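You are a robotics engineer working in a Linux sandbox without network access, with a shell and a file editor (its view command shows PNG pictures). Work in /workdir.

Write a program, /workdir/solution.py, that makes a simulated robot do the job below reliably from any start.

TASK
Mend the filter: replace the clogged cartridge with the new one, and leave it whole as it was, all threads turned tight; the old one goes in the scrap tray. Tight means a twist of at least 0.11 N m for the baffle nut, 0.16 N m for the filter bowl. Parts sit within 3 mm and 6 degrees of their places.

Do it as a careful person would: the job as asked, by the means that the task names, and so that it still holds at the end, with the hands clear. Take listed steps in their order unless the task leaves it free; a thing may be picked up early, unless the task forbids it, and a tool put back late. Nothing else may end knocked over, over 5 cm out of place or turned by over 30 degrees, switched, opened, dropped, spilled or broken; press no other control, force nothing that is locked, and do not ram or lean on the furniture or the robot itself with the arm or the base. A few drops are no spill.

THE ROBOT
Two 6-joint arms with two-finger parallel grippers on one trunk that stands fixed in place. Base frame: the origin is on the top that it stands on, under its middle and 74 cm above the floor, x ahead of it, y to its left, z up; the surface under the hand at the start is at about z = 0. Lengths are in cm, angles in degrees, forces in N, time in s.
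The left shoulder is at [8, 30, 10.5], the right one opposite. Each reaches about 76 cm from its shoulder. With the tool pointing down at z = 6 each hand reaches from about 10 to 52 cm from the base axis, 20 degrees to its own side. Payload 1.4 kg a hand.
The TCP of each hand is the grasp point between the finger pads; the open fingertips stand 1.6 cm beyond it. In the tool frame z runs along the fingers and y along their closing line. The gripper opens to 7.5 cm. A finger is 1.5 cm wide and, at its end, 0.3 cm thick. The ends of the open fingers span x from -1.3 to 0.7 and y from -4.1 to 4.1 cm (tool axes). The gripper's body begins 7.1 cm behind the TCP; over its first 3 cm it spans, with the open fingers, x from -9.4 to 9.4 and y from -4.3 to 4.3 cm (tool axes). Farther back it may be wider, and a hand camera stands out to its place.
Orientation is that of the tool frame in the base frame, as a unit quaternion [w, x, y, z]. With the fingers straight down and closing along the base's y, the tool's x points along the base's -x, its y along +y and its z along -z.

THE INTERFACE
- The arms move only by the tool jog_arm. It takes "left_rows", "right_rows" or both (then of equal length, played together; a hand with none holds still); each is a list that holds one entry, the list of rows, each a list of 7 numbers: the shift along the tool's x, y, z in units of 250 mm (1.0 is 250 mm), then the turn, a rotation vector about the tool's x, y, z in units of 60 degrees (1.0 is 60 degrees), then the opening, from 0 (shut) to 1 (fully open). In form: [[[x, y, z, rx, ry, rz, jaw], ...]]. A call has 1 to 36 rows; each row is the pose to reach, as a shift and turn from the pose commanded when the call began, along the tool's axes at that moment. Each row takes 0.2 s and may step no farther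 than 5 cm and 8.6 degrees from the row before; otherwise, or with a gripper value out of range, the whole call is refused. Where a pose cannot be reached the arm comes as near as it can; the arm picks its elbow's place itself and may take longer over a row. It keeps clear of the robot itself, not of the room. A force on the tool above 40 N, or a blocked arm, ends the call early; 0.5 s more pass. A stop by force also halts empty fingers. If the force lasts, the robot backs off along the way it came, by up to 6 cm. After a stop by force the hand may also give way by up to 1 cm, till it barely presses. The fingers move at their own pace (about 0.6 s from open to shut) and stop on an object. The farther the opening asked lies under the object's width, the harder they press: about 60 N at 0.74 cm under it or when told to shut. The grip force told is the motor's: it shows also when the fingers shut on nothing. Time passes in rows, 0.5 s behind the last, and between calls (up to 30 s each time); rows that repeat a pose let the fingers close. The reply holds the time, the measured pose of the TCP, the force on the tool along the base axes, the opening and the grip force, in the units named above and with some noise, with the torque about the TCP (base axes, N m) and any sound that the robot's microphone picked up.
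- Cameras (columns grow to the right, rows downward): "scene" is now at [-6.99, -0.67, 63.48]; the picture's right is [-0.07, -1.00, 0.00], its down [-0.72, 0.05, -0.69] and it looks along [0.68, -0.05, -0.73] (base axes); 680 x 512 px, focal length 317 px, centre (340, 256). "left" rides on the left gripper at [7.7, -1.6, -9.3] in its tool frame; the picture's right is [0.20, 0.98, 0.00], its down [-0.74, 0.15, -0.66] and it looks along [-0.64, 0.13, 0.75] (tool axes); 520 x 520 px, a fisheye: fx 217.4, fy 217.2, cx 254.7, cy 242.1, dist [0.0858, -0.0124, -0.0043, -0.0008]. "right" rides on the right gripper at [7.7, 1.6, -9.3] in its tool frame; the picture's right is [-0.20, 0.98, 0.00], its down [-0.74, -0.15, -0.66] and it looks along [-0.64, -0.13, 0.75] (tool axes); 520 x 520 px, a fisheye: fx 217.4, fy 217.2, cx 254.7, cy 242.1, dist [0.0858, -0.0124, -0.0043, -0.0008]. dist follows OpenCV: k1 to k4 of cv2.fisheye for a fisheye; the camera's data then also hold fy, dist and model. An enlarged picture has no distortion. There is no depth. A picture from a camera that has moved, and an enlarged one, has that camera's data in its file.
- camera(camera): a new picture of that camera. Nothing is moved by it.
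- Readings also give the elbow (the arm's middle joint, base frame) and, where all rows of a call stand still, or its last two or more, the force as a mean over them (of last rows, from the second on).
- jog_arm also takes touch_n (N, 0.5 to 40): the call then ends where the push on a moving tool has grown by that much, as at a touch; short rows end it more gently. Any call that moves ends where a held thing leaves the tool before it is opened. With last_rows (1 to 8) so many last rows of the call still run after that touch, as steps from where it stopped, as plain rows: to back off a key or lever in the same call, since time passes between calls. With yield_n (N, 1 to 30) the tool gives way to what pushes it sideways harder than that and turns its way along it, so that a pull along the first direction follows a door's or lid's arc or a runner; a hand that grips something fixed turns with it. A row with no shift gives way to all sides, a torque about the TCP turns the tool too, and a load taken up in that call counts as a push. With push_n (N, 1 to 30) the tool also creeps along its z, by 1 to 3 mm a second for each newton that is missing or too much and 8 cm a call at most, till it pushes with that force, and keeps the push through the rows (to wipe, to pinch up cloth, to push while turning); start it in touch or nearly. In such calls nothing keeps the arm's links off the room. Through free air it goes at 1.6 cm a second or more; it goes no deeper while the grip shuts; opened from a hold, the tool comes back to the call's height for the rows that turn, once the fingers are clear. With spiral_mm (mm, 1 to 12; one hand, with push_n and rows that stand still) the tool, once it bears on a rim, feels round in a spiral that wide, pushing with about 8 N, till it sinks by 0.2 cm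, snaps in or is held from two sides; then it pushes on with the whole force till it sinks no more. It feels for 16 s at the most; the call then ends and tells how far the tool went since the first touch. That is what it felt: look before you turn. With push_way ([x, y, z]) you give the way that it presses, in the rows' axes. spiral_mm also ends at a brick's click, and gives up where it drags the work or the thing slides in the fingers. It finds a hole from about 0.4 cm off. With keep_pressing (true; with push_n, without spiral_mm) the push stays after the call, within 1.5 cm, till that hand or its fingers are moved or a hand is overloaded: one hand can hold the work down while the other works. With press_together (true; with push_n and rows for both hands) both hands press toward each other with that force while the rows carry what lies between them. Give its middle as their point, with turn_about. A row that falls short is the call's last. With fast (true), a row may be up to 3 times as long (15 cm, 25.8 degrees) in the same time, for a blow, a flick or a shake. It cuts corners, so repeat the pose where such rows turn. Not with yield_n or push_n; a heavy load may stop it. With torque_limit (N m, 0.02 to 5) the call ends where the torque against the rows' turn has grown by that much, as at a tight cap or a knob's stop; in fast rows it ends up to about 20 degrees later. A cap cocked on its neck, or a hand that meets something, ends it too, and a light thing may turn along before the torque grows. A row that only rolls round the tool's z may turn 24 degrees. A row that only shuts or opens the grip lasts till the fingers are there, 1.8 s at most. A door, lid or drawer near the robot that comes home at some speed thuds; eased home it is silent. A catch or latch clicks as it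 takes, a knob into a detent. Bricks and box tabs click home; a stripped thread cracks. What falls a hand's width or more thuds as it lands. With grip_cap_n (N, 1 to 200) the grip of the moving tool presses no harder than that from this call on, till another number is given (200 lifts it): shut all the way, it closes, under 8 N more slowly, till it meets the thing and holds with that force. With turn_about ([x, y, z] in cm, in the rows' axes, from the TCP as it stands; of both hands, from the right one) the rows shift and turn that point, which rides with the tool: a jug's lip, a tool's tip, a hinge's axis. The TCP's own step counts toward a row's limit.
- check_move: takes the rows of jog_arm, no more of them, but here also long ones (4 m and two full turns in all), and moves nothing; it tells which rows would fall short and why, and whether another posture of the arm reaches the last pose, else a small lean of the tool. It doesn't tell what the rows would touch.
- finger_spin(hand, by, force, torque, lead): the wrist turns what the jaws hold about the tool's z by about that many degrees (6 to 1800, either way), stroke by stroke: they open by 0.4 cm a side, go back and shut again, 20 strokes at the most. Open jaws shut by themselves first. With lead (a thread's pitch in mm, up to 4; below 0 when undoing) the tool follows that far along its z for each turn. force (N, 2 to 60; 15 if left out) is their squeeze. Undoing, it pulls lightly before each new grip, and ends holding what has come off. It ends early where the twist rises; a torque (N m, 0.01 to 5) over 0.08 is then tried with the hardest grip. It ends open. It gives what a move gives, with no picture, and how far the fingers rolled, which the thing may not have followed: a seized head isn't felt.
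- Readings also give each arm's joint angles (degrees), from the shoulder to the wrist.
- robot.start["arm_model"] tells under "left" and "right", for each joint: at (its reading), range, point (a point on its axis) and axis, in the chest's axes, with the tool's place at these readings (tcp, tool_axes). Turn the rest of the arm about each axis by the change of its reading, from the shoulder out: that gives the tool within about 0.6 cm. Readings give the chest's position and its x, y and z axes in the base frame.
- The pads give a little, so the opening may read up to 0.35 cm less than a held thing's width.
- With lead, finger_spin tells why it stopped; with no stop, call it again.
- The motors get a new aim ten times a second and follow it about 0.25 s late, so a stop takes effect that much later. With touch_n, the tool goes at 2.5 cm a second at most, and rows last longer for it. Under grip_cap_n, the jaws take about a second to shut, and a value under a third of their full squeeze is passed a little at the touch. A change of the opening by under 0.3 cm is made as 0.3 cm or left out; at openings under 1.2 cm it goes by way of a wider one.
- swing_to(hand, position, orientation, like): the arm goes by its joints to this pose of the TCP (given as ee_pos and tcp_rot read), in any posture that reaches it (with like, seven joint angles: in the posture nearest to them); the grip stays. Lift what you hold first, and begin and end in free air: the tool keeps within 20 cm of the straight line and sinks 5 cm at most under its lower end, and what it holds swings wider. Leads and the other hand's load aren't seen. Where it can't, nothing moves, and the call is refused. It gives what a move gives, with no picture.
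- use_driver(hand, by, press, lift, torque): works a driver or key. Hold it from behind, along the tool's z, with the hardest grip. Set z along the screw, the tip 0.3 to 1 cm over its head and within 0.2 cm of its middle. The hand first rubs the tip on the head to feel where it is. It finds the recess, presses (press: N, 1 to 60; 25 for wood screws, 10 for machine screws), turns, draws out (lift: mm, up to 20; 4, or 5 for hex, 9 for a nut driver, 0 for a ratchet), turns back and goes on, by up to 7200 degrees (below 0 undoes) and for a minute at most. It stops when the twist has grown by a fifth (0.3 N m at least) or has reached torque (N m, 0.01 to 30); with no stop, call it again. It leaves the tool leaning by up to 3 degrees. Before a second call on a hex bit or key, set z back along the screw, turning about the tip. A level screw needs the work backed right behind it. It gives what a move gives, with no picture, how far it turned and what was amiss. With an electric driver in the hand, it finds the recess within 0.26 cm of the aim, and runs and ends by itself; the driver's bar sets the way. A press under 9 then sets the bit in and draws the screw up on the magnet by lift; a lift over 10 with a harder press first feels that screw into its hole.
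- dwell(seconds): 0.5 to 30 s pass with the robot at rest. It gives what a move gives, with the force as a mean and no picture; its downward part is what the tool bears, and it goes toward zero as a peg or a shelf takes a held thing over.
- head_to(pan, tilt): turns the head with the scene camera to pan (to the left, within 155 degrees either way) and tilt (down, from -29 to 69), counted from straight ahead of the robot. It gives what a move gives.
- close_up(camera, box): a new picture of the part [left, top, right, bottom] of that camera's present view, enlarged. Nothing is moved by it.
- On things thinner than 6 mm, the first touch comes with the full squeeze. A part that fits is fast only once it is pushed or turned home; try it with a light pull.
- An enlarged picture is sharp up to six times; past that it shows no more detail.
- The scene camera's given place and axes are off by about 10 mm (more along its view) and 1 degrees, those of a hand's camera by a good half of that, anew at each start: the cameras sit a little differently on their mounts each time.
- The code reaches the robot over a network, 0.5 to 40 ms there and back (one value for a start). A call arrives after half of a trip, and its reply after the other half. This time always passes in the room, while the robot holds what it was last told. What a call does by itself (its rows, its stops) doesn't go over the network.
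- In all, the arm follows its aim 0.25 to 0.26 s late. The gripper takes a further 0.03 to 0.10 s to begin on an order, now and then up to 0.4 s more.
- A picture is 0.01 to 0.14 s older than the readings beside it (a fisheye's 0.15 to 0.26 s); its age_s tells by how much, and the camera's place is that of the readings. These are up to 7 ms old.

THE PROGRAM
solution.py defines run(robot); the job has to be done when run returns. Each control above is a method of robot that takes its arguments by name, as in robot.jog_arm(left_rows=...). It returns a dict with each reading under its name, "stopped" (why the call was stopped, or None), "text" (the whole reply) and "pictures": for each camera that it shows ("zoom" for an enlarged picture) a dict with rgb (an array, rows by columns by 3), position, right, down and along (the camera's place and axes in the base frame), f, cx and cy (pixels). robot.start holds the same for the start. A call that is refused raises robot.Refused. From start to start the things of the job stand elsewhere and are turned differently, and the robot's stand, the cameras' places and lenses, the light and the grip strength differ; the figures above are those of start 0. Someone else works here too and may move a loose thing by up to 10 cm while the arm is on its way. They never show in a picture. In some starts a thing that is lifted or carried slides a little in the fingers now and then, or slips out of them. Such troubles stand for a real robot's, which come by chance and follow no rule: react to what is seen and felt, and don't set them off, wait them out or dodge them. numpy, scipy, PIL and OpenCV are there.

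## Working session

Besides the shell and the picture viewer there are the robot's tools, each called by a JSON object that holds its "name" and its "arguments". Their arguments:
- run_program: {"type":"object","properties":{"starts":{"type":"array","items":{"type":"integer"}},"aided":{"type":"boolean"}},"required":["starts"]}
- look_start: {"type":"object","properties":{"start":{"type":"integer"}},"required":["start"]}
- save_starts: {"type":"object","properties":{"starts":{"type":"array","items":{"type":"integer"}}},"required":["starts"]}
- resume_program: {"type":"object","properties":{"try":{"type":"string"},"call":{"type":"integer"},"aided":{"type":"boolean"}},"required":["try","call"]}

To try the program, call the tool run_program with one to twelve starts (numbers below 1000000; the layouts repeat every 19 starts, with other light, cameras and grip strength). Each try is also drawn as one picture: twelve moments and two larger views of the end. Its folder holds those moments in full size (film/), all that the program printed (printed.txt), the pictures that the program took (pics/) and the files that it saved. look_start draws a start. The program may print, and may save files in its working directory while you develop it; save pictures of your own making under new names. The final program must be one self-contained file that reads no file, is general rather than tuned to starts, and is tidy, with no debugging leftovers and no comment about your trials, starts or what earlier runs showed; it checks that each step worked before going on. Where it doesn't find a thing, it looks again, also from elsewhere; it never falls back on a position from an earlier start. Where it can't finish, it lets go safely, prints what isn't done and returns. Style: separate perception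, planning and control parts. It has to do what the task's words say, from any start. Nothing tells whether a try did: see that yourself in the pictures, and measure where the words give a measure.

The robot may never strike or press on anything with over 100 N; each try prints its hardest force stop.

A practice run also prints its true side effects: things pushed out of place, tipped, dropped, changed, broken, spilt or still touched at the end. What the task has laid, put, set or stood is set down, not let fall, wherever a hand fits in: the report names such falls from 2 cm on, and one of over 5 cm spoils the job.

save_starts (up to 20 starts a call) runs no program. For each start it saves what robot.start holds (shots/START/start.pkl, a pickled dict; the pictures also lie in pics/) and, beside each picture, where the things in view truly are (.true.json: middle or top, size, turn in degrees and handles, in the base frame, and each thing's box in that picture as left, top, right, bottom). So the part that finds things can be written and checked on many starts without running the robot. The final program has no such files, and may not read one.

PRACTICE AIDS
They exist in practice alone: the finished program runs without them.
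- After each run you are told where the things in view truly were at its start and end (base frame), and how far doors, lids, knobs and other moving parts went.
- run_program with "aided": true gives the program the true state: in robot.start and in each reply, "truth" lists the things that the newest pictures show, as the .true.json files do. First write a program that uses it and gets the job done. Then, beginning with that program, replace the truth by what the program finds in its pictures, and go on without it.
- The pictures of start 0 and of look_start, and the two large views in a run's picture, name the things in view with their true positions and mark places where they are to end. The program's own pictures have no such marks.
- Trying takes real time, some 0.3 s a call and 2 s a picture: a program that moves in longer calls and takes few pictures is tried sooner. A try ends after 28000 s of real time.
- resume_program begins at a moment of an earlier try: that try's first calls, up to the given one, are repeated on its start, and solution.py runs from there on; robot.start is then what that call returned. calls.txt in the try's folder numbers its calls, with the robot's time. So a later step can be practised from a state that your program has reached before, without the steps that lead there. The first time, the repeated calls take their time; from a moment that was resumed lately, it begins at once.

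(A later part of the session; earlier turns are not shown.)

View /workdir/pics/m1.png

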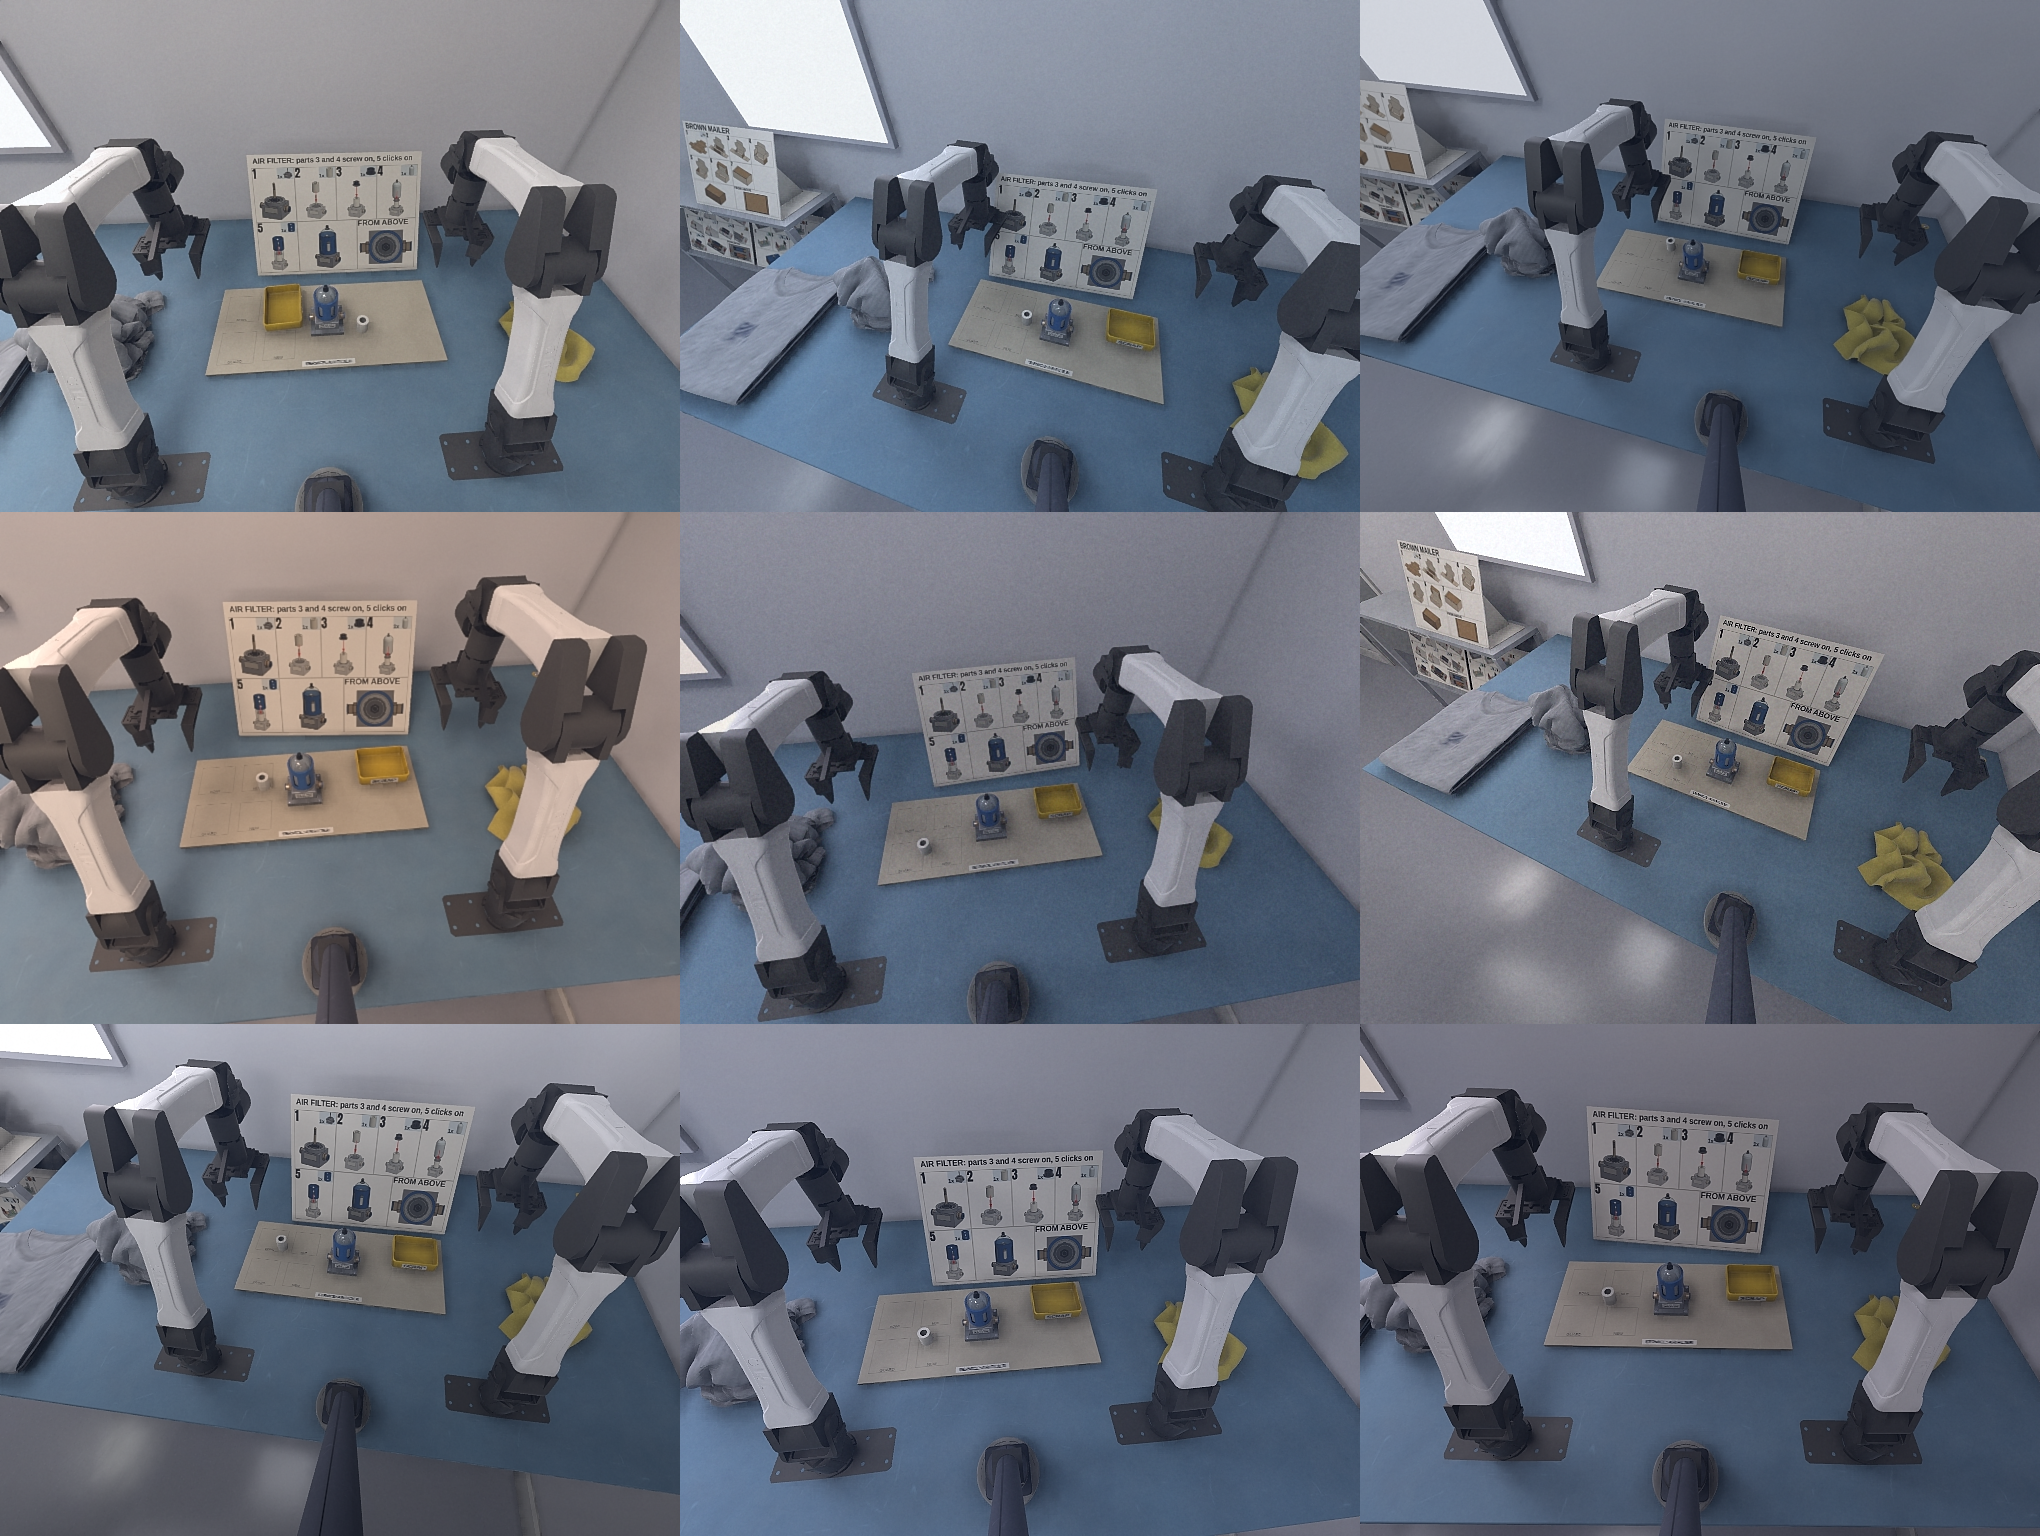

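View /workdir/pics/m2.png

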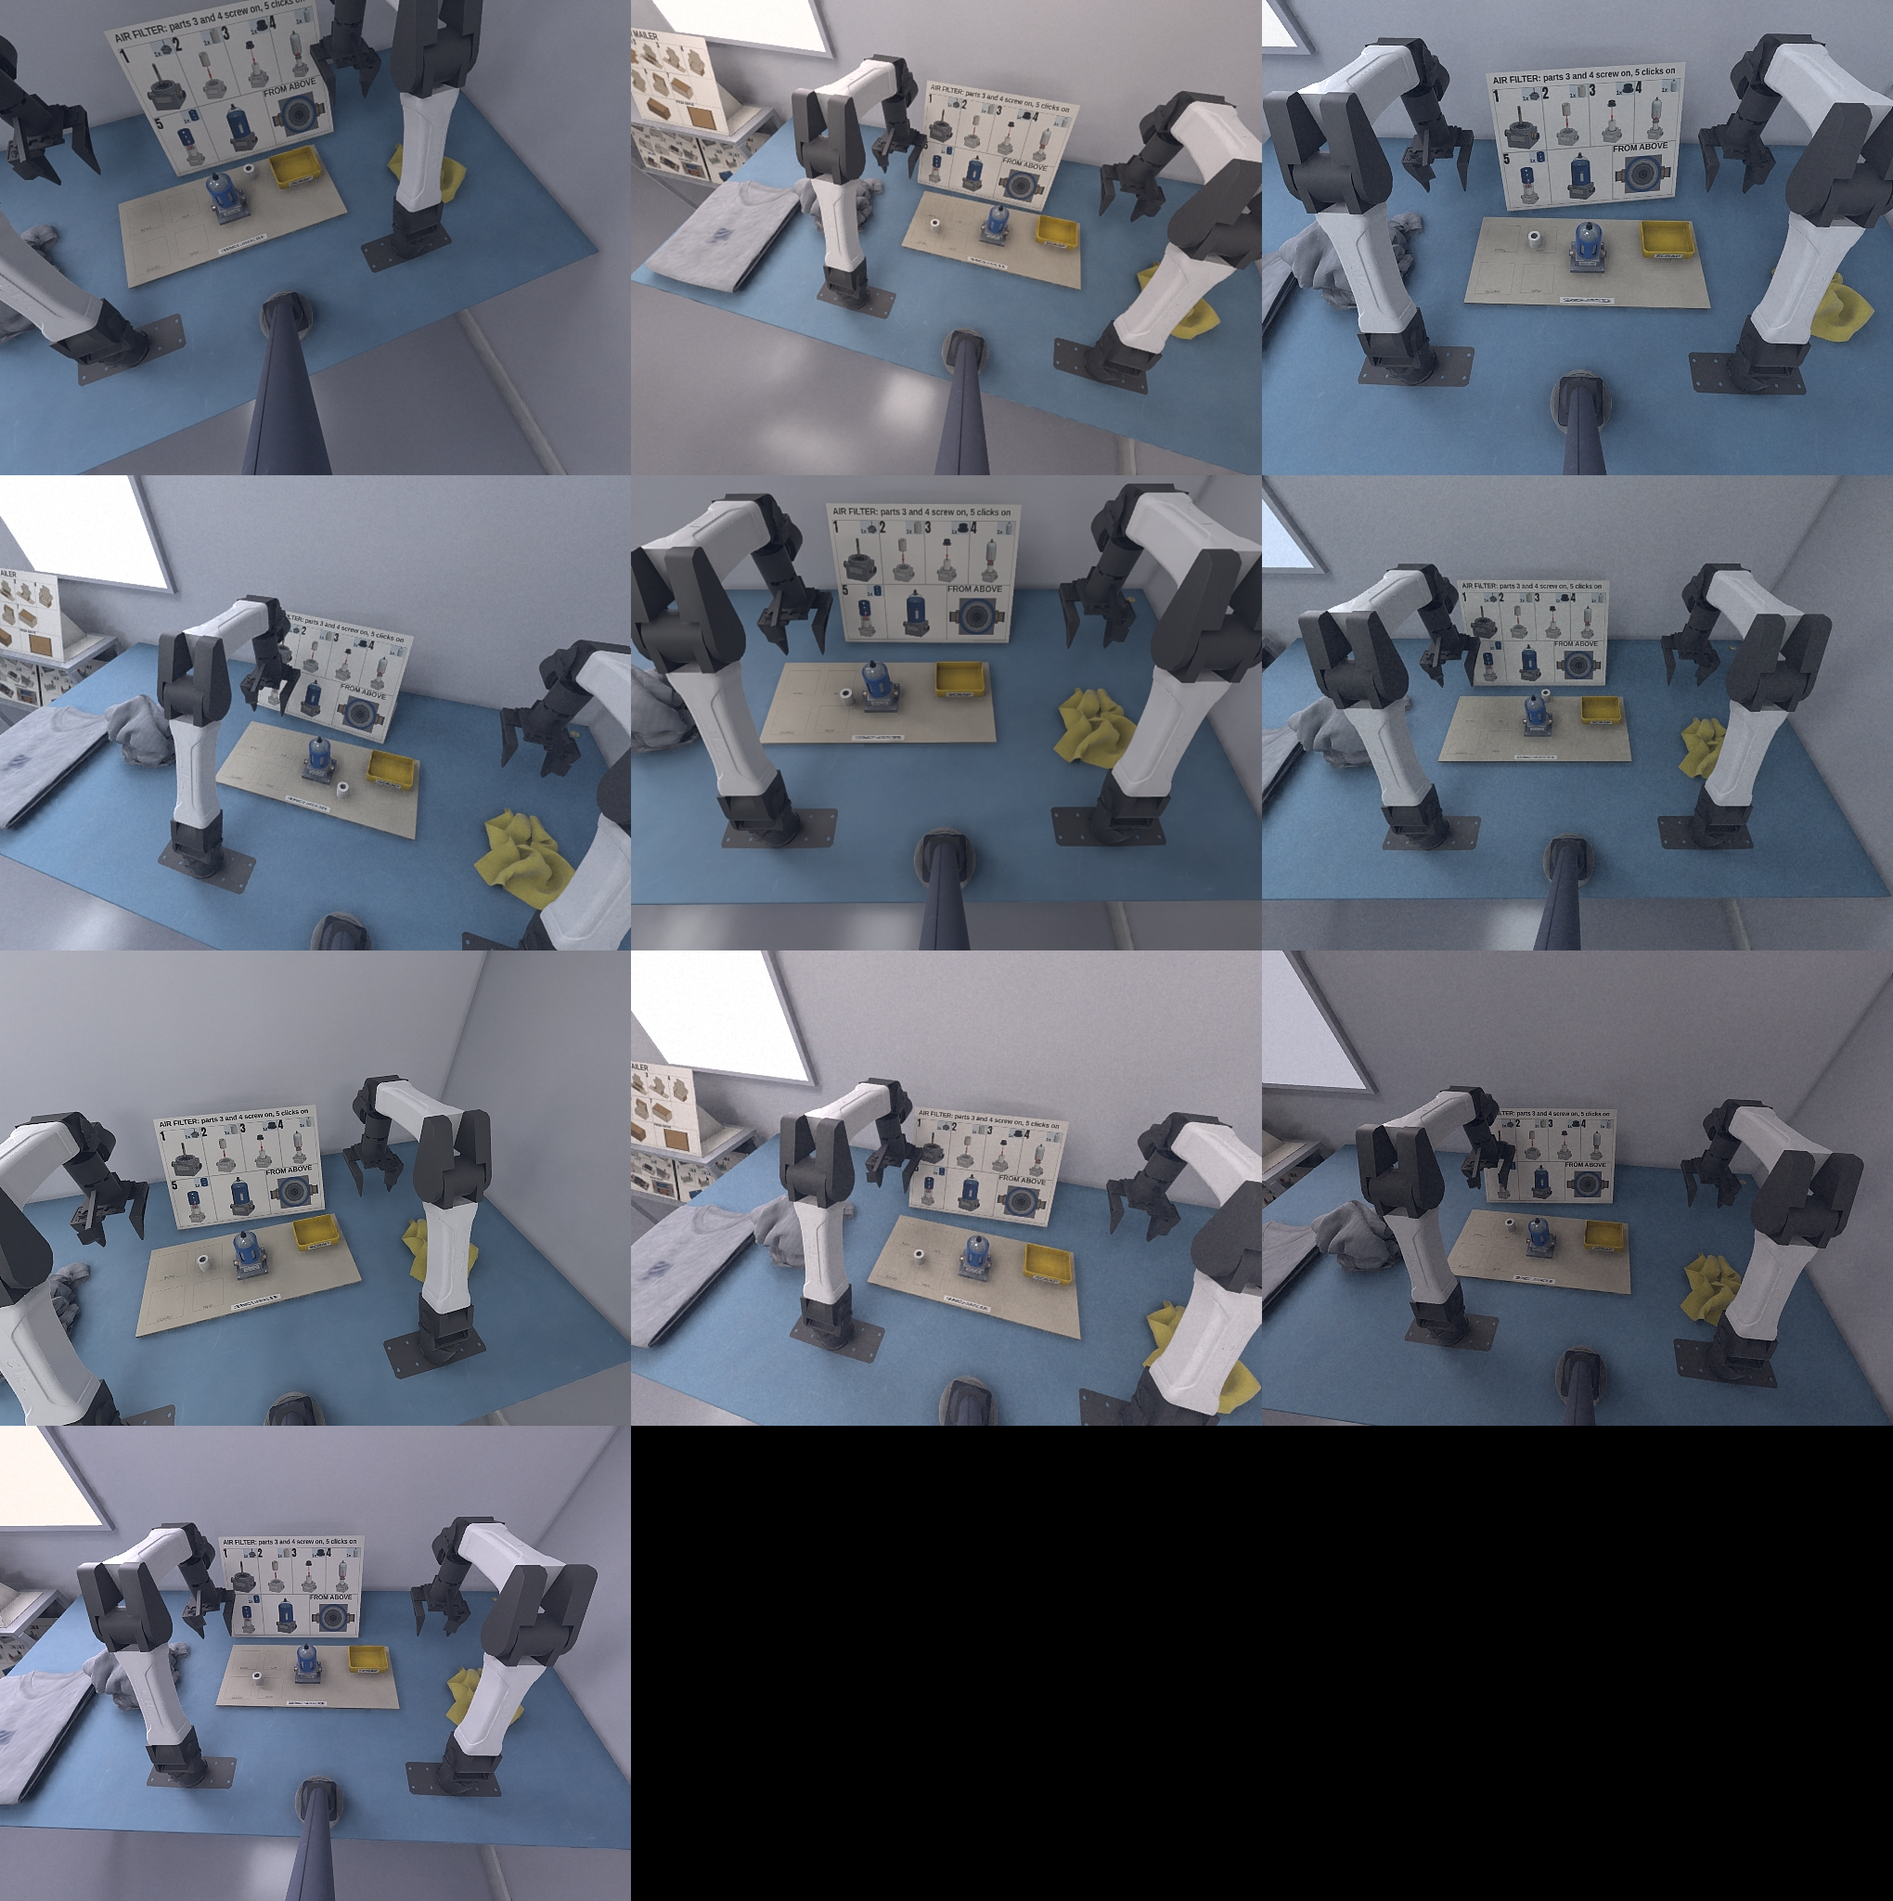

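```bash
cd /workdir; cat > solution.py <<'EOF'
import numpy as np
def run(robot):
    r=robot.close_up(camera='scene',box=[240,145,430,285])
    print(r['text']); print({k:(v if k!='rgb' else v.shape) for k,v in r['pictures']['zoom'].items()})
    r=robot.close_up(camera='scene',box=[245,160,340,225])
    r=robot.close_up(camera='scene',box=[330,160,425,225])
    r=robot.close_up(camera='scene',box=[250,215,345,280])
    r=robot.close_up(camera='scene',box=[330,215,425,280])
    r=robot.close_up(camera='scene',box=[290,275,380,345])
    print(r['text']); print({k:(v if k!='rgb' else v.shape) for k,v in r['pictures']['zoom'].items()})
    r=robot.close_up(camera='scene',box=[200,270,450,385])
    print(r['text']); print({k:(v if k!='rgb' else v.shape) for k,v in r['pictures']['zoom'].items()})
    r=robot.close_up(camera='scene',box=[200,285,310,380])
    r=robot.close_up(camera='left',box=[150,100,350,300])
    print(r['text']); print({k:(v if k!='rgb' else v.shape) for k,v in r['pictures']['zoom'].items()})
    print(r.keys())
    print(r.get('truth'))
EOF
```

```text
(no output)
```

{"name": "run_program", "arguments": {"starts": [0], "aided": true}}

```text
start 0: the program ran to its end; ended at 0 s after 9 calls; force stops 0; side effects: none; picture: runs/002_start0/film.png
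truly, at the start (base frame, cm): cartridge middle [31.7, -8.8, 2.5], turned -68.0 degrees; baffle nut middle [34.0, -1.0, 9.0], turned -90.0 degrees; filter bowl middle [34.0, -1.0, 9.0], turned -90.0 degrees; bowl guard middle [34.0, -1.0, 7.9], turned -90.0 degrees; scrap tray top [37.8, 9.0, 1.2], turned 4.0 degrees; grey t-shirt middle [30.7, 46.7, 4.4], its own corners (two of the hem, then the upper outer ends) [[31.6, 37.3, 0.4], [28.8, 47.7, 0.2], [43.6, 38.6, 1.2], [24.8, 39.8, 0.1]], the middle of its top edge [34.0, 57.7, 0.4], 12% lying open; scrap tray middle [37.8, 9.0, 2.2], turned 4.0 degrees; yellow cloth middle [26.6, -48.0, 1.7], its own corners [[36.7, -45.4, 0.8], [34.6, -53.5, 0.1], [21.4, -51.5, 0.1], [21.7, -37.9, 0.1]], 29% lying open; filter head middle [34.0, -1.0, 5.2], turned -90.0 degrees; filter leaflet middle [58.8, -4.7, 13.3], turned -90.0 degrees; filter service board middle [34.0, -1.0, 1.0], turned -90.0 degrees
truly, at the end (base frame, cm): cartridge middle [31.7, -8.8, 2.5], turned -68.0 degrees; baffle nut middle [34.0, -1.0, 9.0], turned -90.0 degrees; filter bowl middle [34.0, -1.0, 9.0], turned -90.0 degrees; bowl guard middle [34.0, -1.0, 7.9], turned -90.0 degrees; scrap tray top [37.8, 9.0, 1.2], turned 4.0 degrees; grey t-shirt middle [30.7, 46.7, 4.4], its own corners (two of the hem, then the upper outer ends) [[31.6, 37.3, 0.4], [28.8, 47.7, 0.2], [43.6, 38.6, 1.2], [24.8, 39.8, 0.1]], the middle of its top edge [34.0, 57.7, 0.4], 12% lying open; scrap tray middle [37.8, 9.0, 2.2], turned 4.0 degrees; yellow cloth middle [26.6, -48.0, 1.7], its own corners [[36.7, -45.4, 0.8], [34.6, -53.5, 0.1], [21.4, -51.5, 0.1], [21.7, -37.9, 0.1]], 29% lying open; filter head middle [34.0, -1.0, 5.2], turned -90.0 degrees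; filter leaflet middle [58.8, -4.7, 13.3], turned -90.0 degrees; filter service board middle [34.0, -1.0, 1.0], turned -90.0 degrees
2, -0.7268]), 'f': 2315.4, 'cx': 376.6, 'cy': -139.0, 'age_s': 0.05, 'rgb': (512, 680, 3)}
2.72 times; it has an f, cx and cy of its own
{'position': array([-6.99, -0.67, 63.48]), 'right': array([-0.0745, -0.9972,  0.    ]), 'down': array([-0.7248,  0.0542, -0.6868]), 'along': array([ 0.6849, -0.0512, -0.7268]), 'f': 861.1, 'cx': 380.8, 'cy': 61.5, 'age_s': 0.036, 'rgb': (512, 680, 3)}
2.16 times; it has an f, cx and cy of its own
{'position': array([32.04, 28.07, 22.51]), 'right': array([-0.2026,  0.9792, -0.0027]), 'down': array([0.7377, 0.1545, 0.6573]), 'along': array([ 0.6441,  0.1312, -0.7536]), 'f': 470.4, 'cx': 273.9, 'cy': 378.0, 'age_s': 0.248, 'rgb': (520, 520, 3)}
dict_keys(['stopped', 'text', '2.16 times; it has an f, cx and cy of its own', 'truth', 'pictures'])
[{'name': 'cartridge', 'centre': [31.7, -8.8, 2.5], 'size': [2.6, 2.6, 3.4], 'yaw': -68.0, 'tilt': 0, 'foot_top_z': [0.8, 4.2]}, {'name': 'baffle nut', 'centre': [34.0, -1.0, 9.0], 'size': [3.2, 3.2, 1.5], 'yaw': -90.0, 'tilt': 0, 'foot_top_z': [8.3, 9.8]}, {'name': 'filter bowl', 'centre': [34.0, -1.0, 9.0], 'size': [4.4, 4.4, 9.4], 'yaw': -90.0, 'tilt': 0, 'foot_top_z': [4.3, 13.7]}, {'name': 'bowl guard', 'centre': [34.0, -1.0, 7.9], 'size': [5.2, 5.2, 5.8], 'yaw': -90.0, 'tilt': 0, 'foot_top_z': [5.0, 10.8]}, {'name': 'scrap tray', 'top': [37.8, 9.0, 1.2], 'size': [10.4, 7.9], 'yaw': 4.0}, {'name': 'grey t-shirt', 'centre': [30.7, 46.7, 4.4], 'corners': [[23.2, 53.0, 6.1], [23.6, 37.7, 0.3], [45.5, 40.2, 0.7], [40.8, 55.2, 0.2]], 'top_z': 14.4, 'own_corners': [[31.6, 37.3, 0.4], [28.8, 47.7, 0.2], [43.6, 38.6, 1.2], [24.8, 39.8, 0.1]], 'lies_open': 0.12, 'neck': [34.0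, 57.7, 0.4]}, {'name': 'scrap tray', 'centre': [37.8, 9.0, 2.2], 'size': [11.0, 8.5, 2.8], 'yaw': 4.0, 'tilt': 0, 'foot_top_z': [0.8, 3.6]}, {'name': 'yellow cloth', 'centre': [26.6, -48.0, 1.7], 'corners': [[21.8, -57.1, 0.1], [34.6, -53.5, 0.1], [36.7, -45.4, 0.8], [21.7, -37.9, 0.1]], 'top_z': 5.5, 'own_corners': [[36.7, -45.4, 0.8], [34.6, -53.5, 0.1], [21.4, -51.5, 0.1], [21.7, -37.9, 0.1]], 'lies_open': 0.29}, {'name': 'filter head', 'centre': [34.0, -1.0, 5.2], 'size': [8.0, 5.2, 8.7], 'yaw': -90.0, 'tilt': 0, 'foot_top_z': [0.8, 9.5]}, {'name': 'filter leaflet', 'centre': [58.8, -4.7, 13.3], 'size': [42.0, 19.3, 26.5], 'yaw': -90.0, 'tilt': 0, 'foot_top_z': [0.0, 26.5]}, {'name': 'filter service board', 'centre': [34.0, -1.0, 1.0], 'size': [50.0, 22.0, 1.9], 'yaw': -90.0, 'tilt': 0, 'foot_top_z': [0.0, 1.9]}]
```

```bash
cd /workdir; ls -R runs; cat runs/002_start0/printed.txt | head -20; cat runs/002_start0/calls.txt; python3 -c "
from PIL import Image
import glob
fs=sorted(glob.glob('runs/002_start0/pics/*zoom.png'))
print(fs)
W=Image.new('RGB',(680*2,512*2))
for i,f in enumerate(fs[1:5]):
    W.paste(Image.open(f),(680*(i%2),512*(i//2)))
W.save('pics/m1.png')
W=Image.new('RGB',(680*2,520*2))
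for i,f in enumerate(fs[5:9]):
    W.paste(Image.open(f),(680*(i%2),520*(i//2)))
W.save('pics/m2.png')
"
```

```text
runs:
002_start0

runs/002_start0:
calls.txt
film
film.png
pics
printed.txt
solution.py

runs/002_start0/film:
00_0s.png
01_0s.png
02_0s.png
03_0s.png
04_0s.png
05_0s.png
06_0s.png
07_0s.png
08_0s.png
09_0s.png
10_0s.png
11_0s.png

runs/002_start0/pics:
000_left.json
000_left.png
000_right.json
000_right.png
000_scene.json
000_scene.png
001_zoom.json
001_zoom.png
002_zoom.json
002_zoom.png
003_zoom.json
003_zoom.png
004_zoom.json
004_zoom.png
005_zoom.json
005_zoom.png
006_zoom.json
006_zoom.png
007_zoom.json
007_zoom.png
008_zoom.json
008_zoom.png
009_zoom.json
009_zoom.png
3.58 times; it has an f, cx and cy of its own
{'position': array([-6.99, -0.67, 63.48]), 'right': array([-0.0745, -0.9972,  0.    ]), 'down': array([-0.7248,  0.0542, -0.6868]), 'along': array([ 0.6849, -0.0512, -0.7268]), 'f': 1133.0, 'cx': 357.9, 'cy': 402.7, 'age_s': 0.039, 'rgb': (512, 680, 3)}
7.31 times; it has an f, cx and cy of its own
{'position': array([-6.99, -0.67, 63.48]), 'right': array([-0.0745, -0.9972,  0.    ]), 'down': array([-0.7248,  0.0542, -0.6868]), 'along': array([ 0.6849, -0.0512, -0.7268]), 'f': 2315.4, 'cx': 376.6, 'cy': -139.0, 'age_s': 0.05, 'rgb': (512, 680, 3)}
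2.72 times; it has an f, cx and cy of its own
{'position': array([-6.99, -0.67, 63.48]), 'right': array([-0.0745, -0.9972,  0.    ]), 'down': array([-0.7248,  0.0542, -0.6868]), 'along': array([ 0.6849, -0.0512, -0.7268]), 'f': 861.1, 'cx': 380.8, 'cy': 61.5, 'age_s': 0.036, 'rgb': (512, 680, 3)}
2.16 times; it has an f, cx and cy of its own
{'position': array([32.04, 28.07, 22.51]), 'right': array([-0.2026,  0.9792, -0.0027]), 'down': array([0.7377, 0.1545, 0.6573]), 'along': array([ 0.6441,  0.1312, -0.7536]), 'f': 470.4, 'cx': 273.9, 'cy': 378.0, 'age_s': 0.248, 'rgb': (520, 520, 3)}
dict_keys(['stopped', 'text', '2.16 times; it has an f, cx and cy of its own', 'truth', 'pictures'])
[{'name': 'cartridge', 'centre': [31.7, -8.8, 2.5], 'size': [2.6, 2.6, 3.4], 'yaw': -68.0, 'tilt': 0, 'foot_top_z': [0.8, 4.2]}, {'name': 'baffle nut', 'centre': [34.0, -1.0, 9.0], 'size': [3.2, 3.2, 1.5], 'yaw': -90.0, 'tilt': 0, 'foot_top_z': [8.3, 9.8]}, {'name': 'filter bowl', 'centre': [34.0, -1.0, 9.0], 'size': [4.4, 4.4, 9.4], 'yaw': -90.0, 'tilt': 0, 'foot_top_z': [4.3, 13.7]}, {'name': 'bowl guard', 'centre': [34.0, -1.0, 7.9], 'size': [5.2, 5.2, 5.8], 'yaw': -90.0, 'tilt': 0, 'foot_top_z': [5.0, 10.8]}, {'name': 'scrap tray', 'top': [37.8, 9.0, 1.2], 'size': [10.4, 7.9], 'yaw': 4.0}, {'name': 'grey t-shirt', 'centre': [30.7, 46.7, 4.4], 'corners': [[23.2, 53.0, 6.1], [23.6, 37.7, 0.3], [45.5, 40.2, 0.7], [40.8, 55.2, 0.2]], 'top_z': 14.4, 'own_corners': [[31.6, 37.3, 0.4], [28.8, 47.7, 0.2], [43.6, 38.6, 1.2], [24.8, 39.8, 0.1]], 'lies_open': 0.12, 'neck': [34.0, 57.7, 0.4]}, {'name': 'scrap tray', 'centre': [37.8, 9.0, 2.2], 'size': [11.0, 8.5, 2.8], 'yaw': 4.0, 'tilt': 0, 'foot_top_z': [0.8, 3.6]}, {'name': 'yellow cloth', 'centre': [26.6, -48.0, 1.7], 'corners': [[21.8, -57.1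, 0.1], [34.6, -53.5, 0.1], [36.7, -45.4, 0.8], [21.7, -37.9, 0.1]], 'top_z': 5.5, 'own_corners': [[36.7, -45.4, 0.8], [34.6, -53.5, 0.1], [21.4, -51.5, 0.1], [21.7, -37.9, 0.1]], 'lies_open': 0.29}, {'name': 'filter head', 'centre': [34.0, -1.0, 5.2], 'size': [8.0, 5.2, 8.7], 'yaw': -90.0, 'tilt': 0, 'foot_top_z': [0.8, 9.5]}, {'name': 'filter leaflet', 'centre': [58.8, -4.7, 13.3], 'size': [42.0, 19.3, 26.5], 'yaw': -90.0, 'tilt': 0, 'foot_top_z': [0.0, 26.5]}, {'name': 'filter service board', 'centre': [34.0, -1.0, 1.0], 'size': [50.0, 22.0, 1.9], 'yaw': -90.0, 'tilt': 0, 'foot_top_z': [0.0, 1.9]}]
1 0.0 s close_up
2 0.1 s close_up
3 0.1 s close_up
4 0.1 s close_up
5 0.1 s close_up
6 0.1 s close_up
7 0.2 s close_up
8 0.2 s close_up
9 0.2 s close_up
['runs/002_start0/pics/001_zoom.png', 'runs/002_start0/pics/002_zoom.png', 'runs/002_start0/pics/003_zoom.png', 'runs/002_start0/pics/004_zoom.png', 'runs/002_start0/pics/005_zoom.png', 'runs/002_start0/pics/006_zoom.png', 'runs/002_start0/pics/007_zoom.png', 'runs/002_start0/pics/008_zoom.png', 'runs/002_start0/pics/009_zoom.png']
```

View /workdir/pics/m1.png

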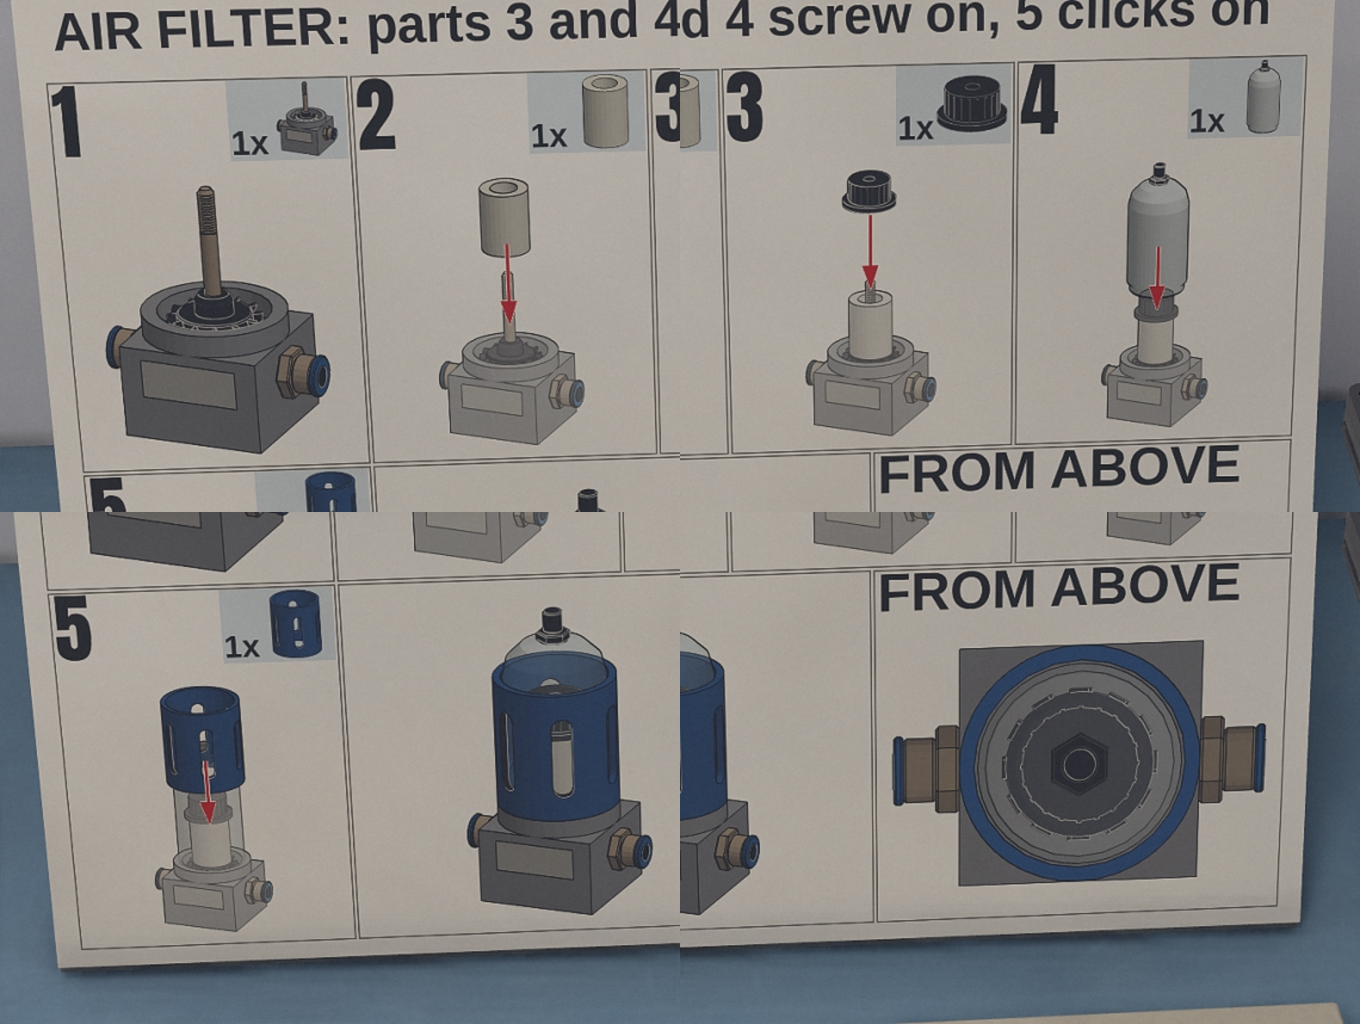

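View /workdir/pics/m2.png

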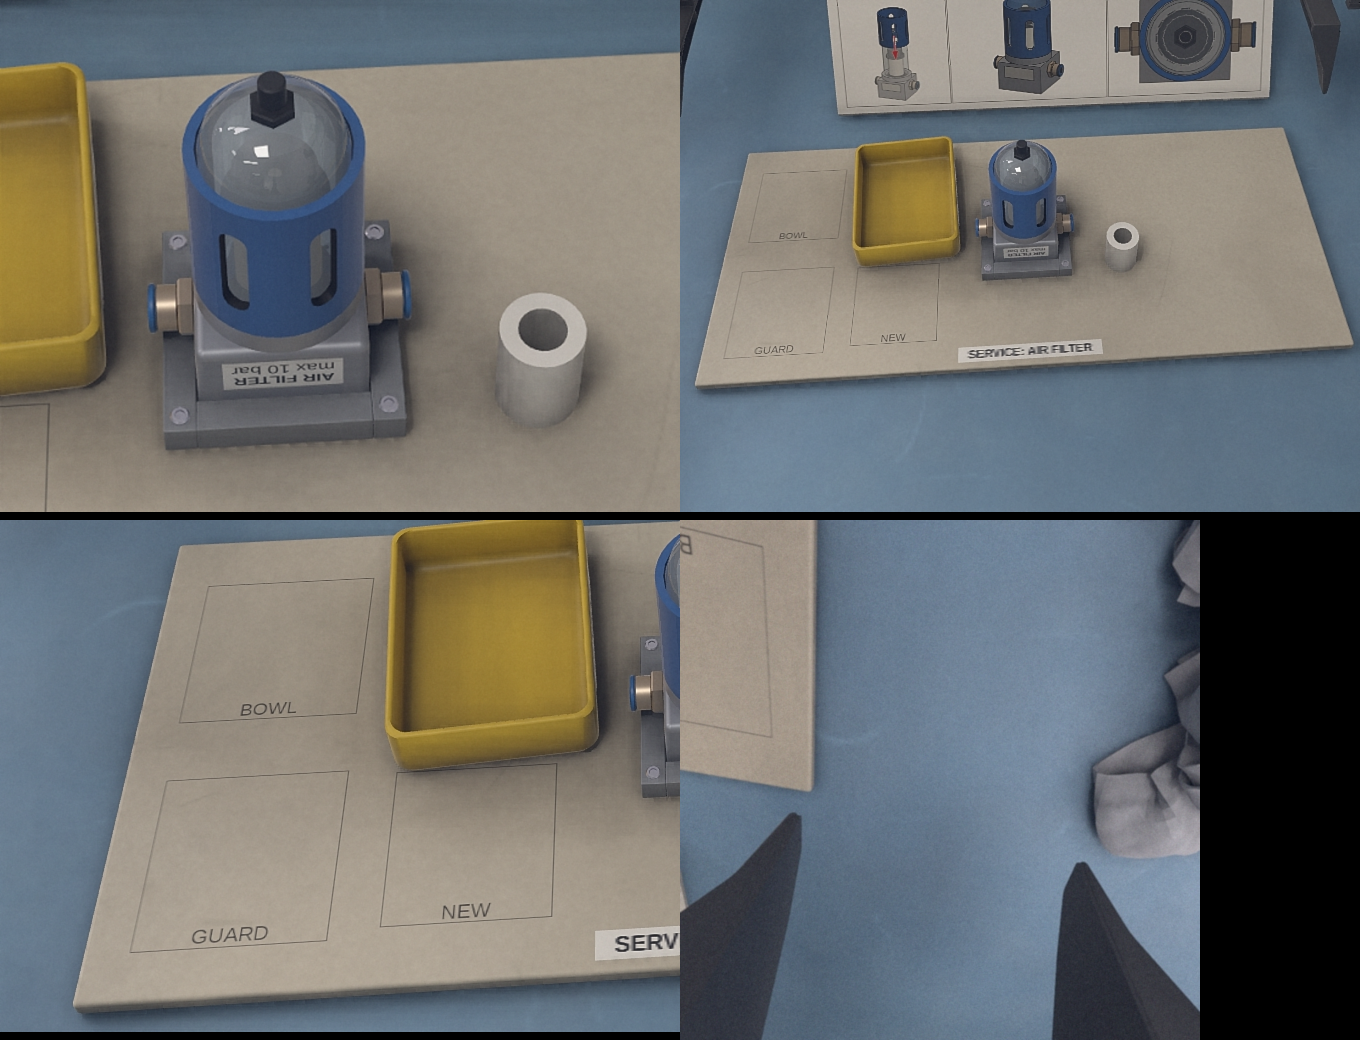

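```bash
mkdir -p /workdir/dev; cd /workdir/dev; cat > kin.py <<'EOF'
import numpy as np, pickle
from scipy.spatial.transform import Rotation as Rot
class Kin:
    def __init__(s,m,chest):
        s.at=np.radians(m['at']); s.rng=np.radians(m['range']); s.pt=np.array(m['point'])+chest
        s.ax=np.array(m['axis'],float); s.tcp=np.array(m['tcp'])+chest; s.R0=np.array(m['tool_axes']).T
        s.idx=[0,1,3,4,5,6]
    def fk(s,q,jac=False):
        R=np.eye(3); t=np.zeros(3); A=[];P=[]
        for i in s.idx:
            a=s.ax[i]/np.linalg.norm(s.ax[i]); A.append(R@a); P.append(R@s.pt[i]+t)
            Ri=Rot.from_rotvec(a*(q[i]-s.at[i])).as_matrix()
            t=t+R@(s.pt[i]-Ri@s.pt[i]); R=R@Ri
        p=R@s.tcp+t; Rt=R@s.R0
        if not jac: return p,Rt
        J=np.array([np.r_[np.cross(a,p-c),a*20] for a,c in zip(A,P)]).T
        return p,Rt,J
    def ik(s,p,R,q=None):
        q=(s.at if q is None else q).copy()
        for _ in range(60):
            pp,RR,J=s.fk(q,True)
            e=np.r_[p-pp,20*Rot.from_matrix(R@RR.T).as_rotvec()]
            if np.linalg.norm(e)<0.01: break
            dq=J.T@np.linalg.solve(J@J.T+0.5*np.eye(6),e)
            dq*=min(1,0.4/abs(dq).max())
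            q[s.idx]+=dq; q=np.clip(q,s.rng[:,0],s.rng[:,1])
        return q,np.linalg.norm(e)
def down(yaw,lean=0):
    return Rot.from_euler('z',yaw,degrees=True).as_matrix()@np.diag([-1.,1,-1])@Rot.from_euler('y',lean,degrees=True).as_matrix()
if __name__=='__main__':
    d=pickle.load(open('../shots/0/start.pkl','rb'))
    for h in ['left','right']:
        k=Kin(d['arm_model'][h],np.array(d['chest position']))
        for f in [(34,-1),(29,-1),(34,4),(29,4),(34,9),(34,14),(29,14)]:
            for z in [9,15,19]:
                out=[]
                for yaw in range(-180,181,20):
                    q,e=k.ik(np.array([f[0],f[1],z]),down(yaw))
                    out.append('%4d'%np.degrees(q[3]) if e<0.1 else '   .')
                print(h,f,'%2d'%z,''.join(out))
    print(list(range(-180,181,20)))
EOF
python3 kin.py
```

```text
left (34, -1)  9    .  74  68  62  55  50  46  46  49  54  60  67  73   .   .   .   .   .   .
left (34, -1) 15    .   .   .   .   .   .   .   .   .   .   .   .   .   .   .   .   .   .   .
left (34, -1) 19    .   .   .   .   .   .   .   .   .   .   .   .   .   .   .   .   .   .   .
left (29, -1)  9    .  84  79  74  69  65  63  64  66  70  75  81  86   .   .   .   .   .   .
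left (29, -1) 15    .  69   .   .   .   .   .   .   .   .   .  65  71   .   .   .   .   .   .
left (29, -1) 19    .   .   .   .   .   .   .   .   .   .   .   .   .   .   .   .   .   .   .
left (34, 4)  9    .  88  83  78  73  69  66  65  66  70  74  79  84  89   .   .   .   .   .
left (34, 4) 15    .  73  68   .   .   .   .   .   .   .   .  64  70  75   .   .   .   .   .
left (34, 4) 19    .   .   .   .   .   .   .   .   .   .   .   .   .   .   .   .   .   .   .
left (29, 4)  9    .  96  92  88  84  81  79  79  80  83  87  92  96   .   .   .   .   .   .
left (29, 4) 15    .  83  78  74  69  66  63  63  65  68  73  78  82   .   .   .   .   .   .
left (29, 4) 19    .   .   .   .   .   .   .   .   .   .   .   .   .   .   .   .   .   .   .
left (34, 9)  9    .  98  94  90  85  81  79  78  78  81  84  88  93  97   .   .   .   .   .
left (34, 9) 15    .  84  80  75  71  66  63   .   .  65  69  74  79  83   .   .   .   .   .
left (34, 9) 19    .   .   .   .   .   .   .   .   .   .   .   .   .   .   .   .   .   .   .
left (34, 14)  9    .   . 103  99  95  91  89  87  87  89  91  95  99 103   .   .   .   .   .
left (34, 14) 15    .   .  89  85  81  77  74  73  73  74  77  81  85  89   .   .   .   .   .
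left (34, 14) 19    .   .   .   .   .   .   .   .   .   .   .   .   .   .   .   .   .   .   .
left (29, 14)  9    . 115 111 108 105 102 100  99  99 101 103 106 110 113   .   .   .   .   .
left (29, 14) 15    . 101  98  95  91  89  87  86  86  87  90  93  97 100   .   .   .   .   .
left (29, 14) 19    .   .   .   .   .   .   .   .   .   .   .   .   .   .   .   .   .   .   .
right (34, -1)  9    .   .   .   .   .   .  78  72  67  61  57  55  55  58  63  69  75  80   .
right (34, -1) 15    .   .   .   .   .   .   .   .   .   .   .   .   .   .   .   .   .  65   .
right (34, -1) 19    .   .   .   .   .   .   .   .   .   .   .   .   .   .   .   .   .   .   .
right (29, -1)  9    .   .   .   .   .   .  90  85  81  76  73  71  70  72  75  80  85  89   .
right (29, -1) 15    .   .   .   .   .   .  76  71  65   .   .   .   .   .   .  64  70  75   .
right (29, -1) 19    .   .   .   .   .   .   .   .   .   .   .   .   .   .   .   .   .   .   .
right (34, 4)  9    .   .   .   .   .   .  65  57  49   .   .   .   .   .   .  49  57  64   .
right (34, 4) 15    .   .   .   .   .   .   .   .   .   .   .   .   .   .   .   .   .   .   .
right (34, 4) 19    .   .   .   .   .   .   .   .   .   .   .   .   .   .   .   .   .   .   .
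right (29, 4)  9    .   .   .   .   .   .  78  73  66  60  55  52  51  53  57  63  69  75   .
right (29, 4) 15    .   .   .   .   .   .   .   .   .   .   .   .   .   .   .   .   .   .   .
right (29, 4) 19    .   .   .   .   .   .   .   .   .   .   .   .   .   .   .   .   .   .   .
right (34, 9)  9    .   .   .   .   .   .  44   .   .   .   .   .   .   .   .   .   .   .   .
right (34, 9) 15    .   .   .   .   .   .   .   .   .   .   .   .   .   .   .   .   .   .   .
right (34, 9) 19    .   .   .   .   .   .   .   .   .   .   .   .   .   .   .   .   .   .   .
right (34, 14)  9    .   .   .   .   .   .   .   .   .   .   .   .   .   .   .   .   .   .   .
right (34, 14) 15    .   .   .   .   .   .   .   .   .   .   .   .   .   .   .   .   .   .   .
right (34, 14) 19    .   .   .   .   .   .   .   .   .   .   .   .   .   .   .   .   .   .   .
right (29, 14)  9    .   .   .   .   .   .   .   .   .   .   .   .   .   .   .   .   .   .   .
right (29, 14) 15    .   .   .   .   .   .   .   .   .   .   .   .   .   .   .   .   .   .   .
right (29, 14) 19    .   .   .   .   .   .   .   .   .   .   .   .   .   .   .   .   .   .   .
[-180, -160, -140, -120, -100, -80, -60, -40, -20, 0, 20, 40, 60, 80, 100, 120, 140, 160, 180]
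```

```bash
cd /workdir; cat > solution.py <<'EOF'
import numpy as np, pickle
from scipy.spatial.transform import Rotation as Rot
def down(yaw,lean=0):
    return Rot.from_euler('z',yaw,degrees=True).as_matrix()@np.diag([-1.,1,-1])@Rot.from_euler('y',lean,degrees=True).as_matrix()
class Arm:
    def __init__(s,robot,h):
        s.robot=robot;s.h=h;s.r=robot.start;s.jaw=1.0
    def pose(s):
        q=s.r[s.h+'_tcp_rot']
        return np.array(s.r[s.h+'_ee_pos']),Rot.from_quat([*q[1:],q[0]]).as_matrix()
    def go(s,p,R,jaw=None,hold=2,**kw):
        if jaw is not None: s.jaw=jaw
        p0,R0=s.pose()
        d=R0.T@(np.array(p)-p0); w=Rot.from_matrix(R0.T@R).as_rotvec(degrees=True)
        n=int(max(np.linalg.norm(d)/2,np.linalg.norm(w)/5))+1
        rows=[[*(d/25*k/n),*(w/60*k/n),s.jaw] for k in range(1,n+1)]
        rows+=[rows[-1]]*hold
        s.r=s.robot.jog_arm(**{s.h+'_rows':[[list(map(float,r)) for r in rows]]},**kw)
        p1,R1=s.pose()
        print('go',np.round(p,2),'err',np.round(p1-p,2),np.round(Rot.from_matrix(R1@R.T).as_rotvec(degrees=True),1),s.r['stopped'],s.r[s.h+'_ft_force'],s.r[s.h+'_joint angles'],list(s.r.get('pictures',{})))
def run(robot):
    a=Arm(robot,'left'); log=[]
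    def shot():
        r=robot.camera(camera='left'); log.append((a.r,r)); return r
    print(robot.check_move(left_rows=[[[0,0,-0.3,0,0,0,1]]])['text'])
    a.go([36,28,19],down(0,-20)); print(a.r['text']); print(shot()['text'])
    for p,yaw,lean in [([27,8,19],-48,-20),([29,4,18],-48,-20),([29,4,18],-48,-12),([29,4,17],0,-10),([29,4,16.5],40,-4),([29,4,16.5],-48,-15),([29,4,16.5],-100,-8),([29,4,16.5],-130,0),([29,4,16.5],-48,-15),([29,4,13],-48,-15)]:
        for k in range(2): a.go(p,down(yaw,lean))
        shot()
    r=robot.close_up(camera='left',box=[160,80,360,280]); log.append((a.r,r))
    r=robot.camera(camera='scene'); log.append((a.r,r))
    a.go([29,4,18],down(-48,-20))
    a.go([24,16,13],down(-48,-20))
    for j in [1,0.75,0.5,0.25,0]:
        a.go([24,16,13],down(-48,-20),jaw=j,hold=6); shot()
        r=robot.close_up(camera='left',box=[160,130,360,330]); log.append((a.r,r))
    r=robot.camera(camera='scene'); log.append((a.r,r))
    pickle.dump(log,open('log.pkl','wb'))
EOF
python3 -c "
import sys; sys.path.insert(0,'dev')
from kin import *
print(down(0,-20)[:,2])"
```

```text
[ 0.34202014  0.         -0.93969262]
```

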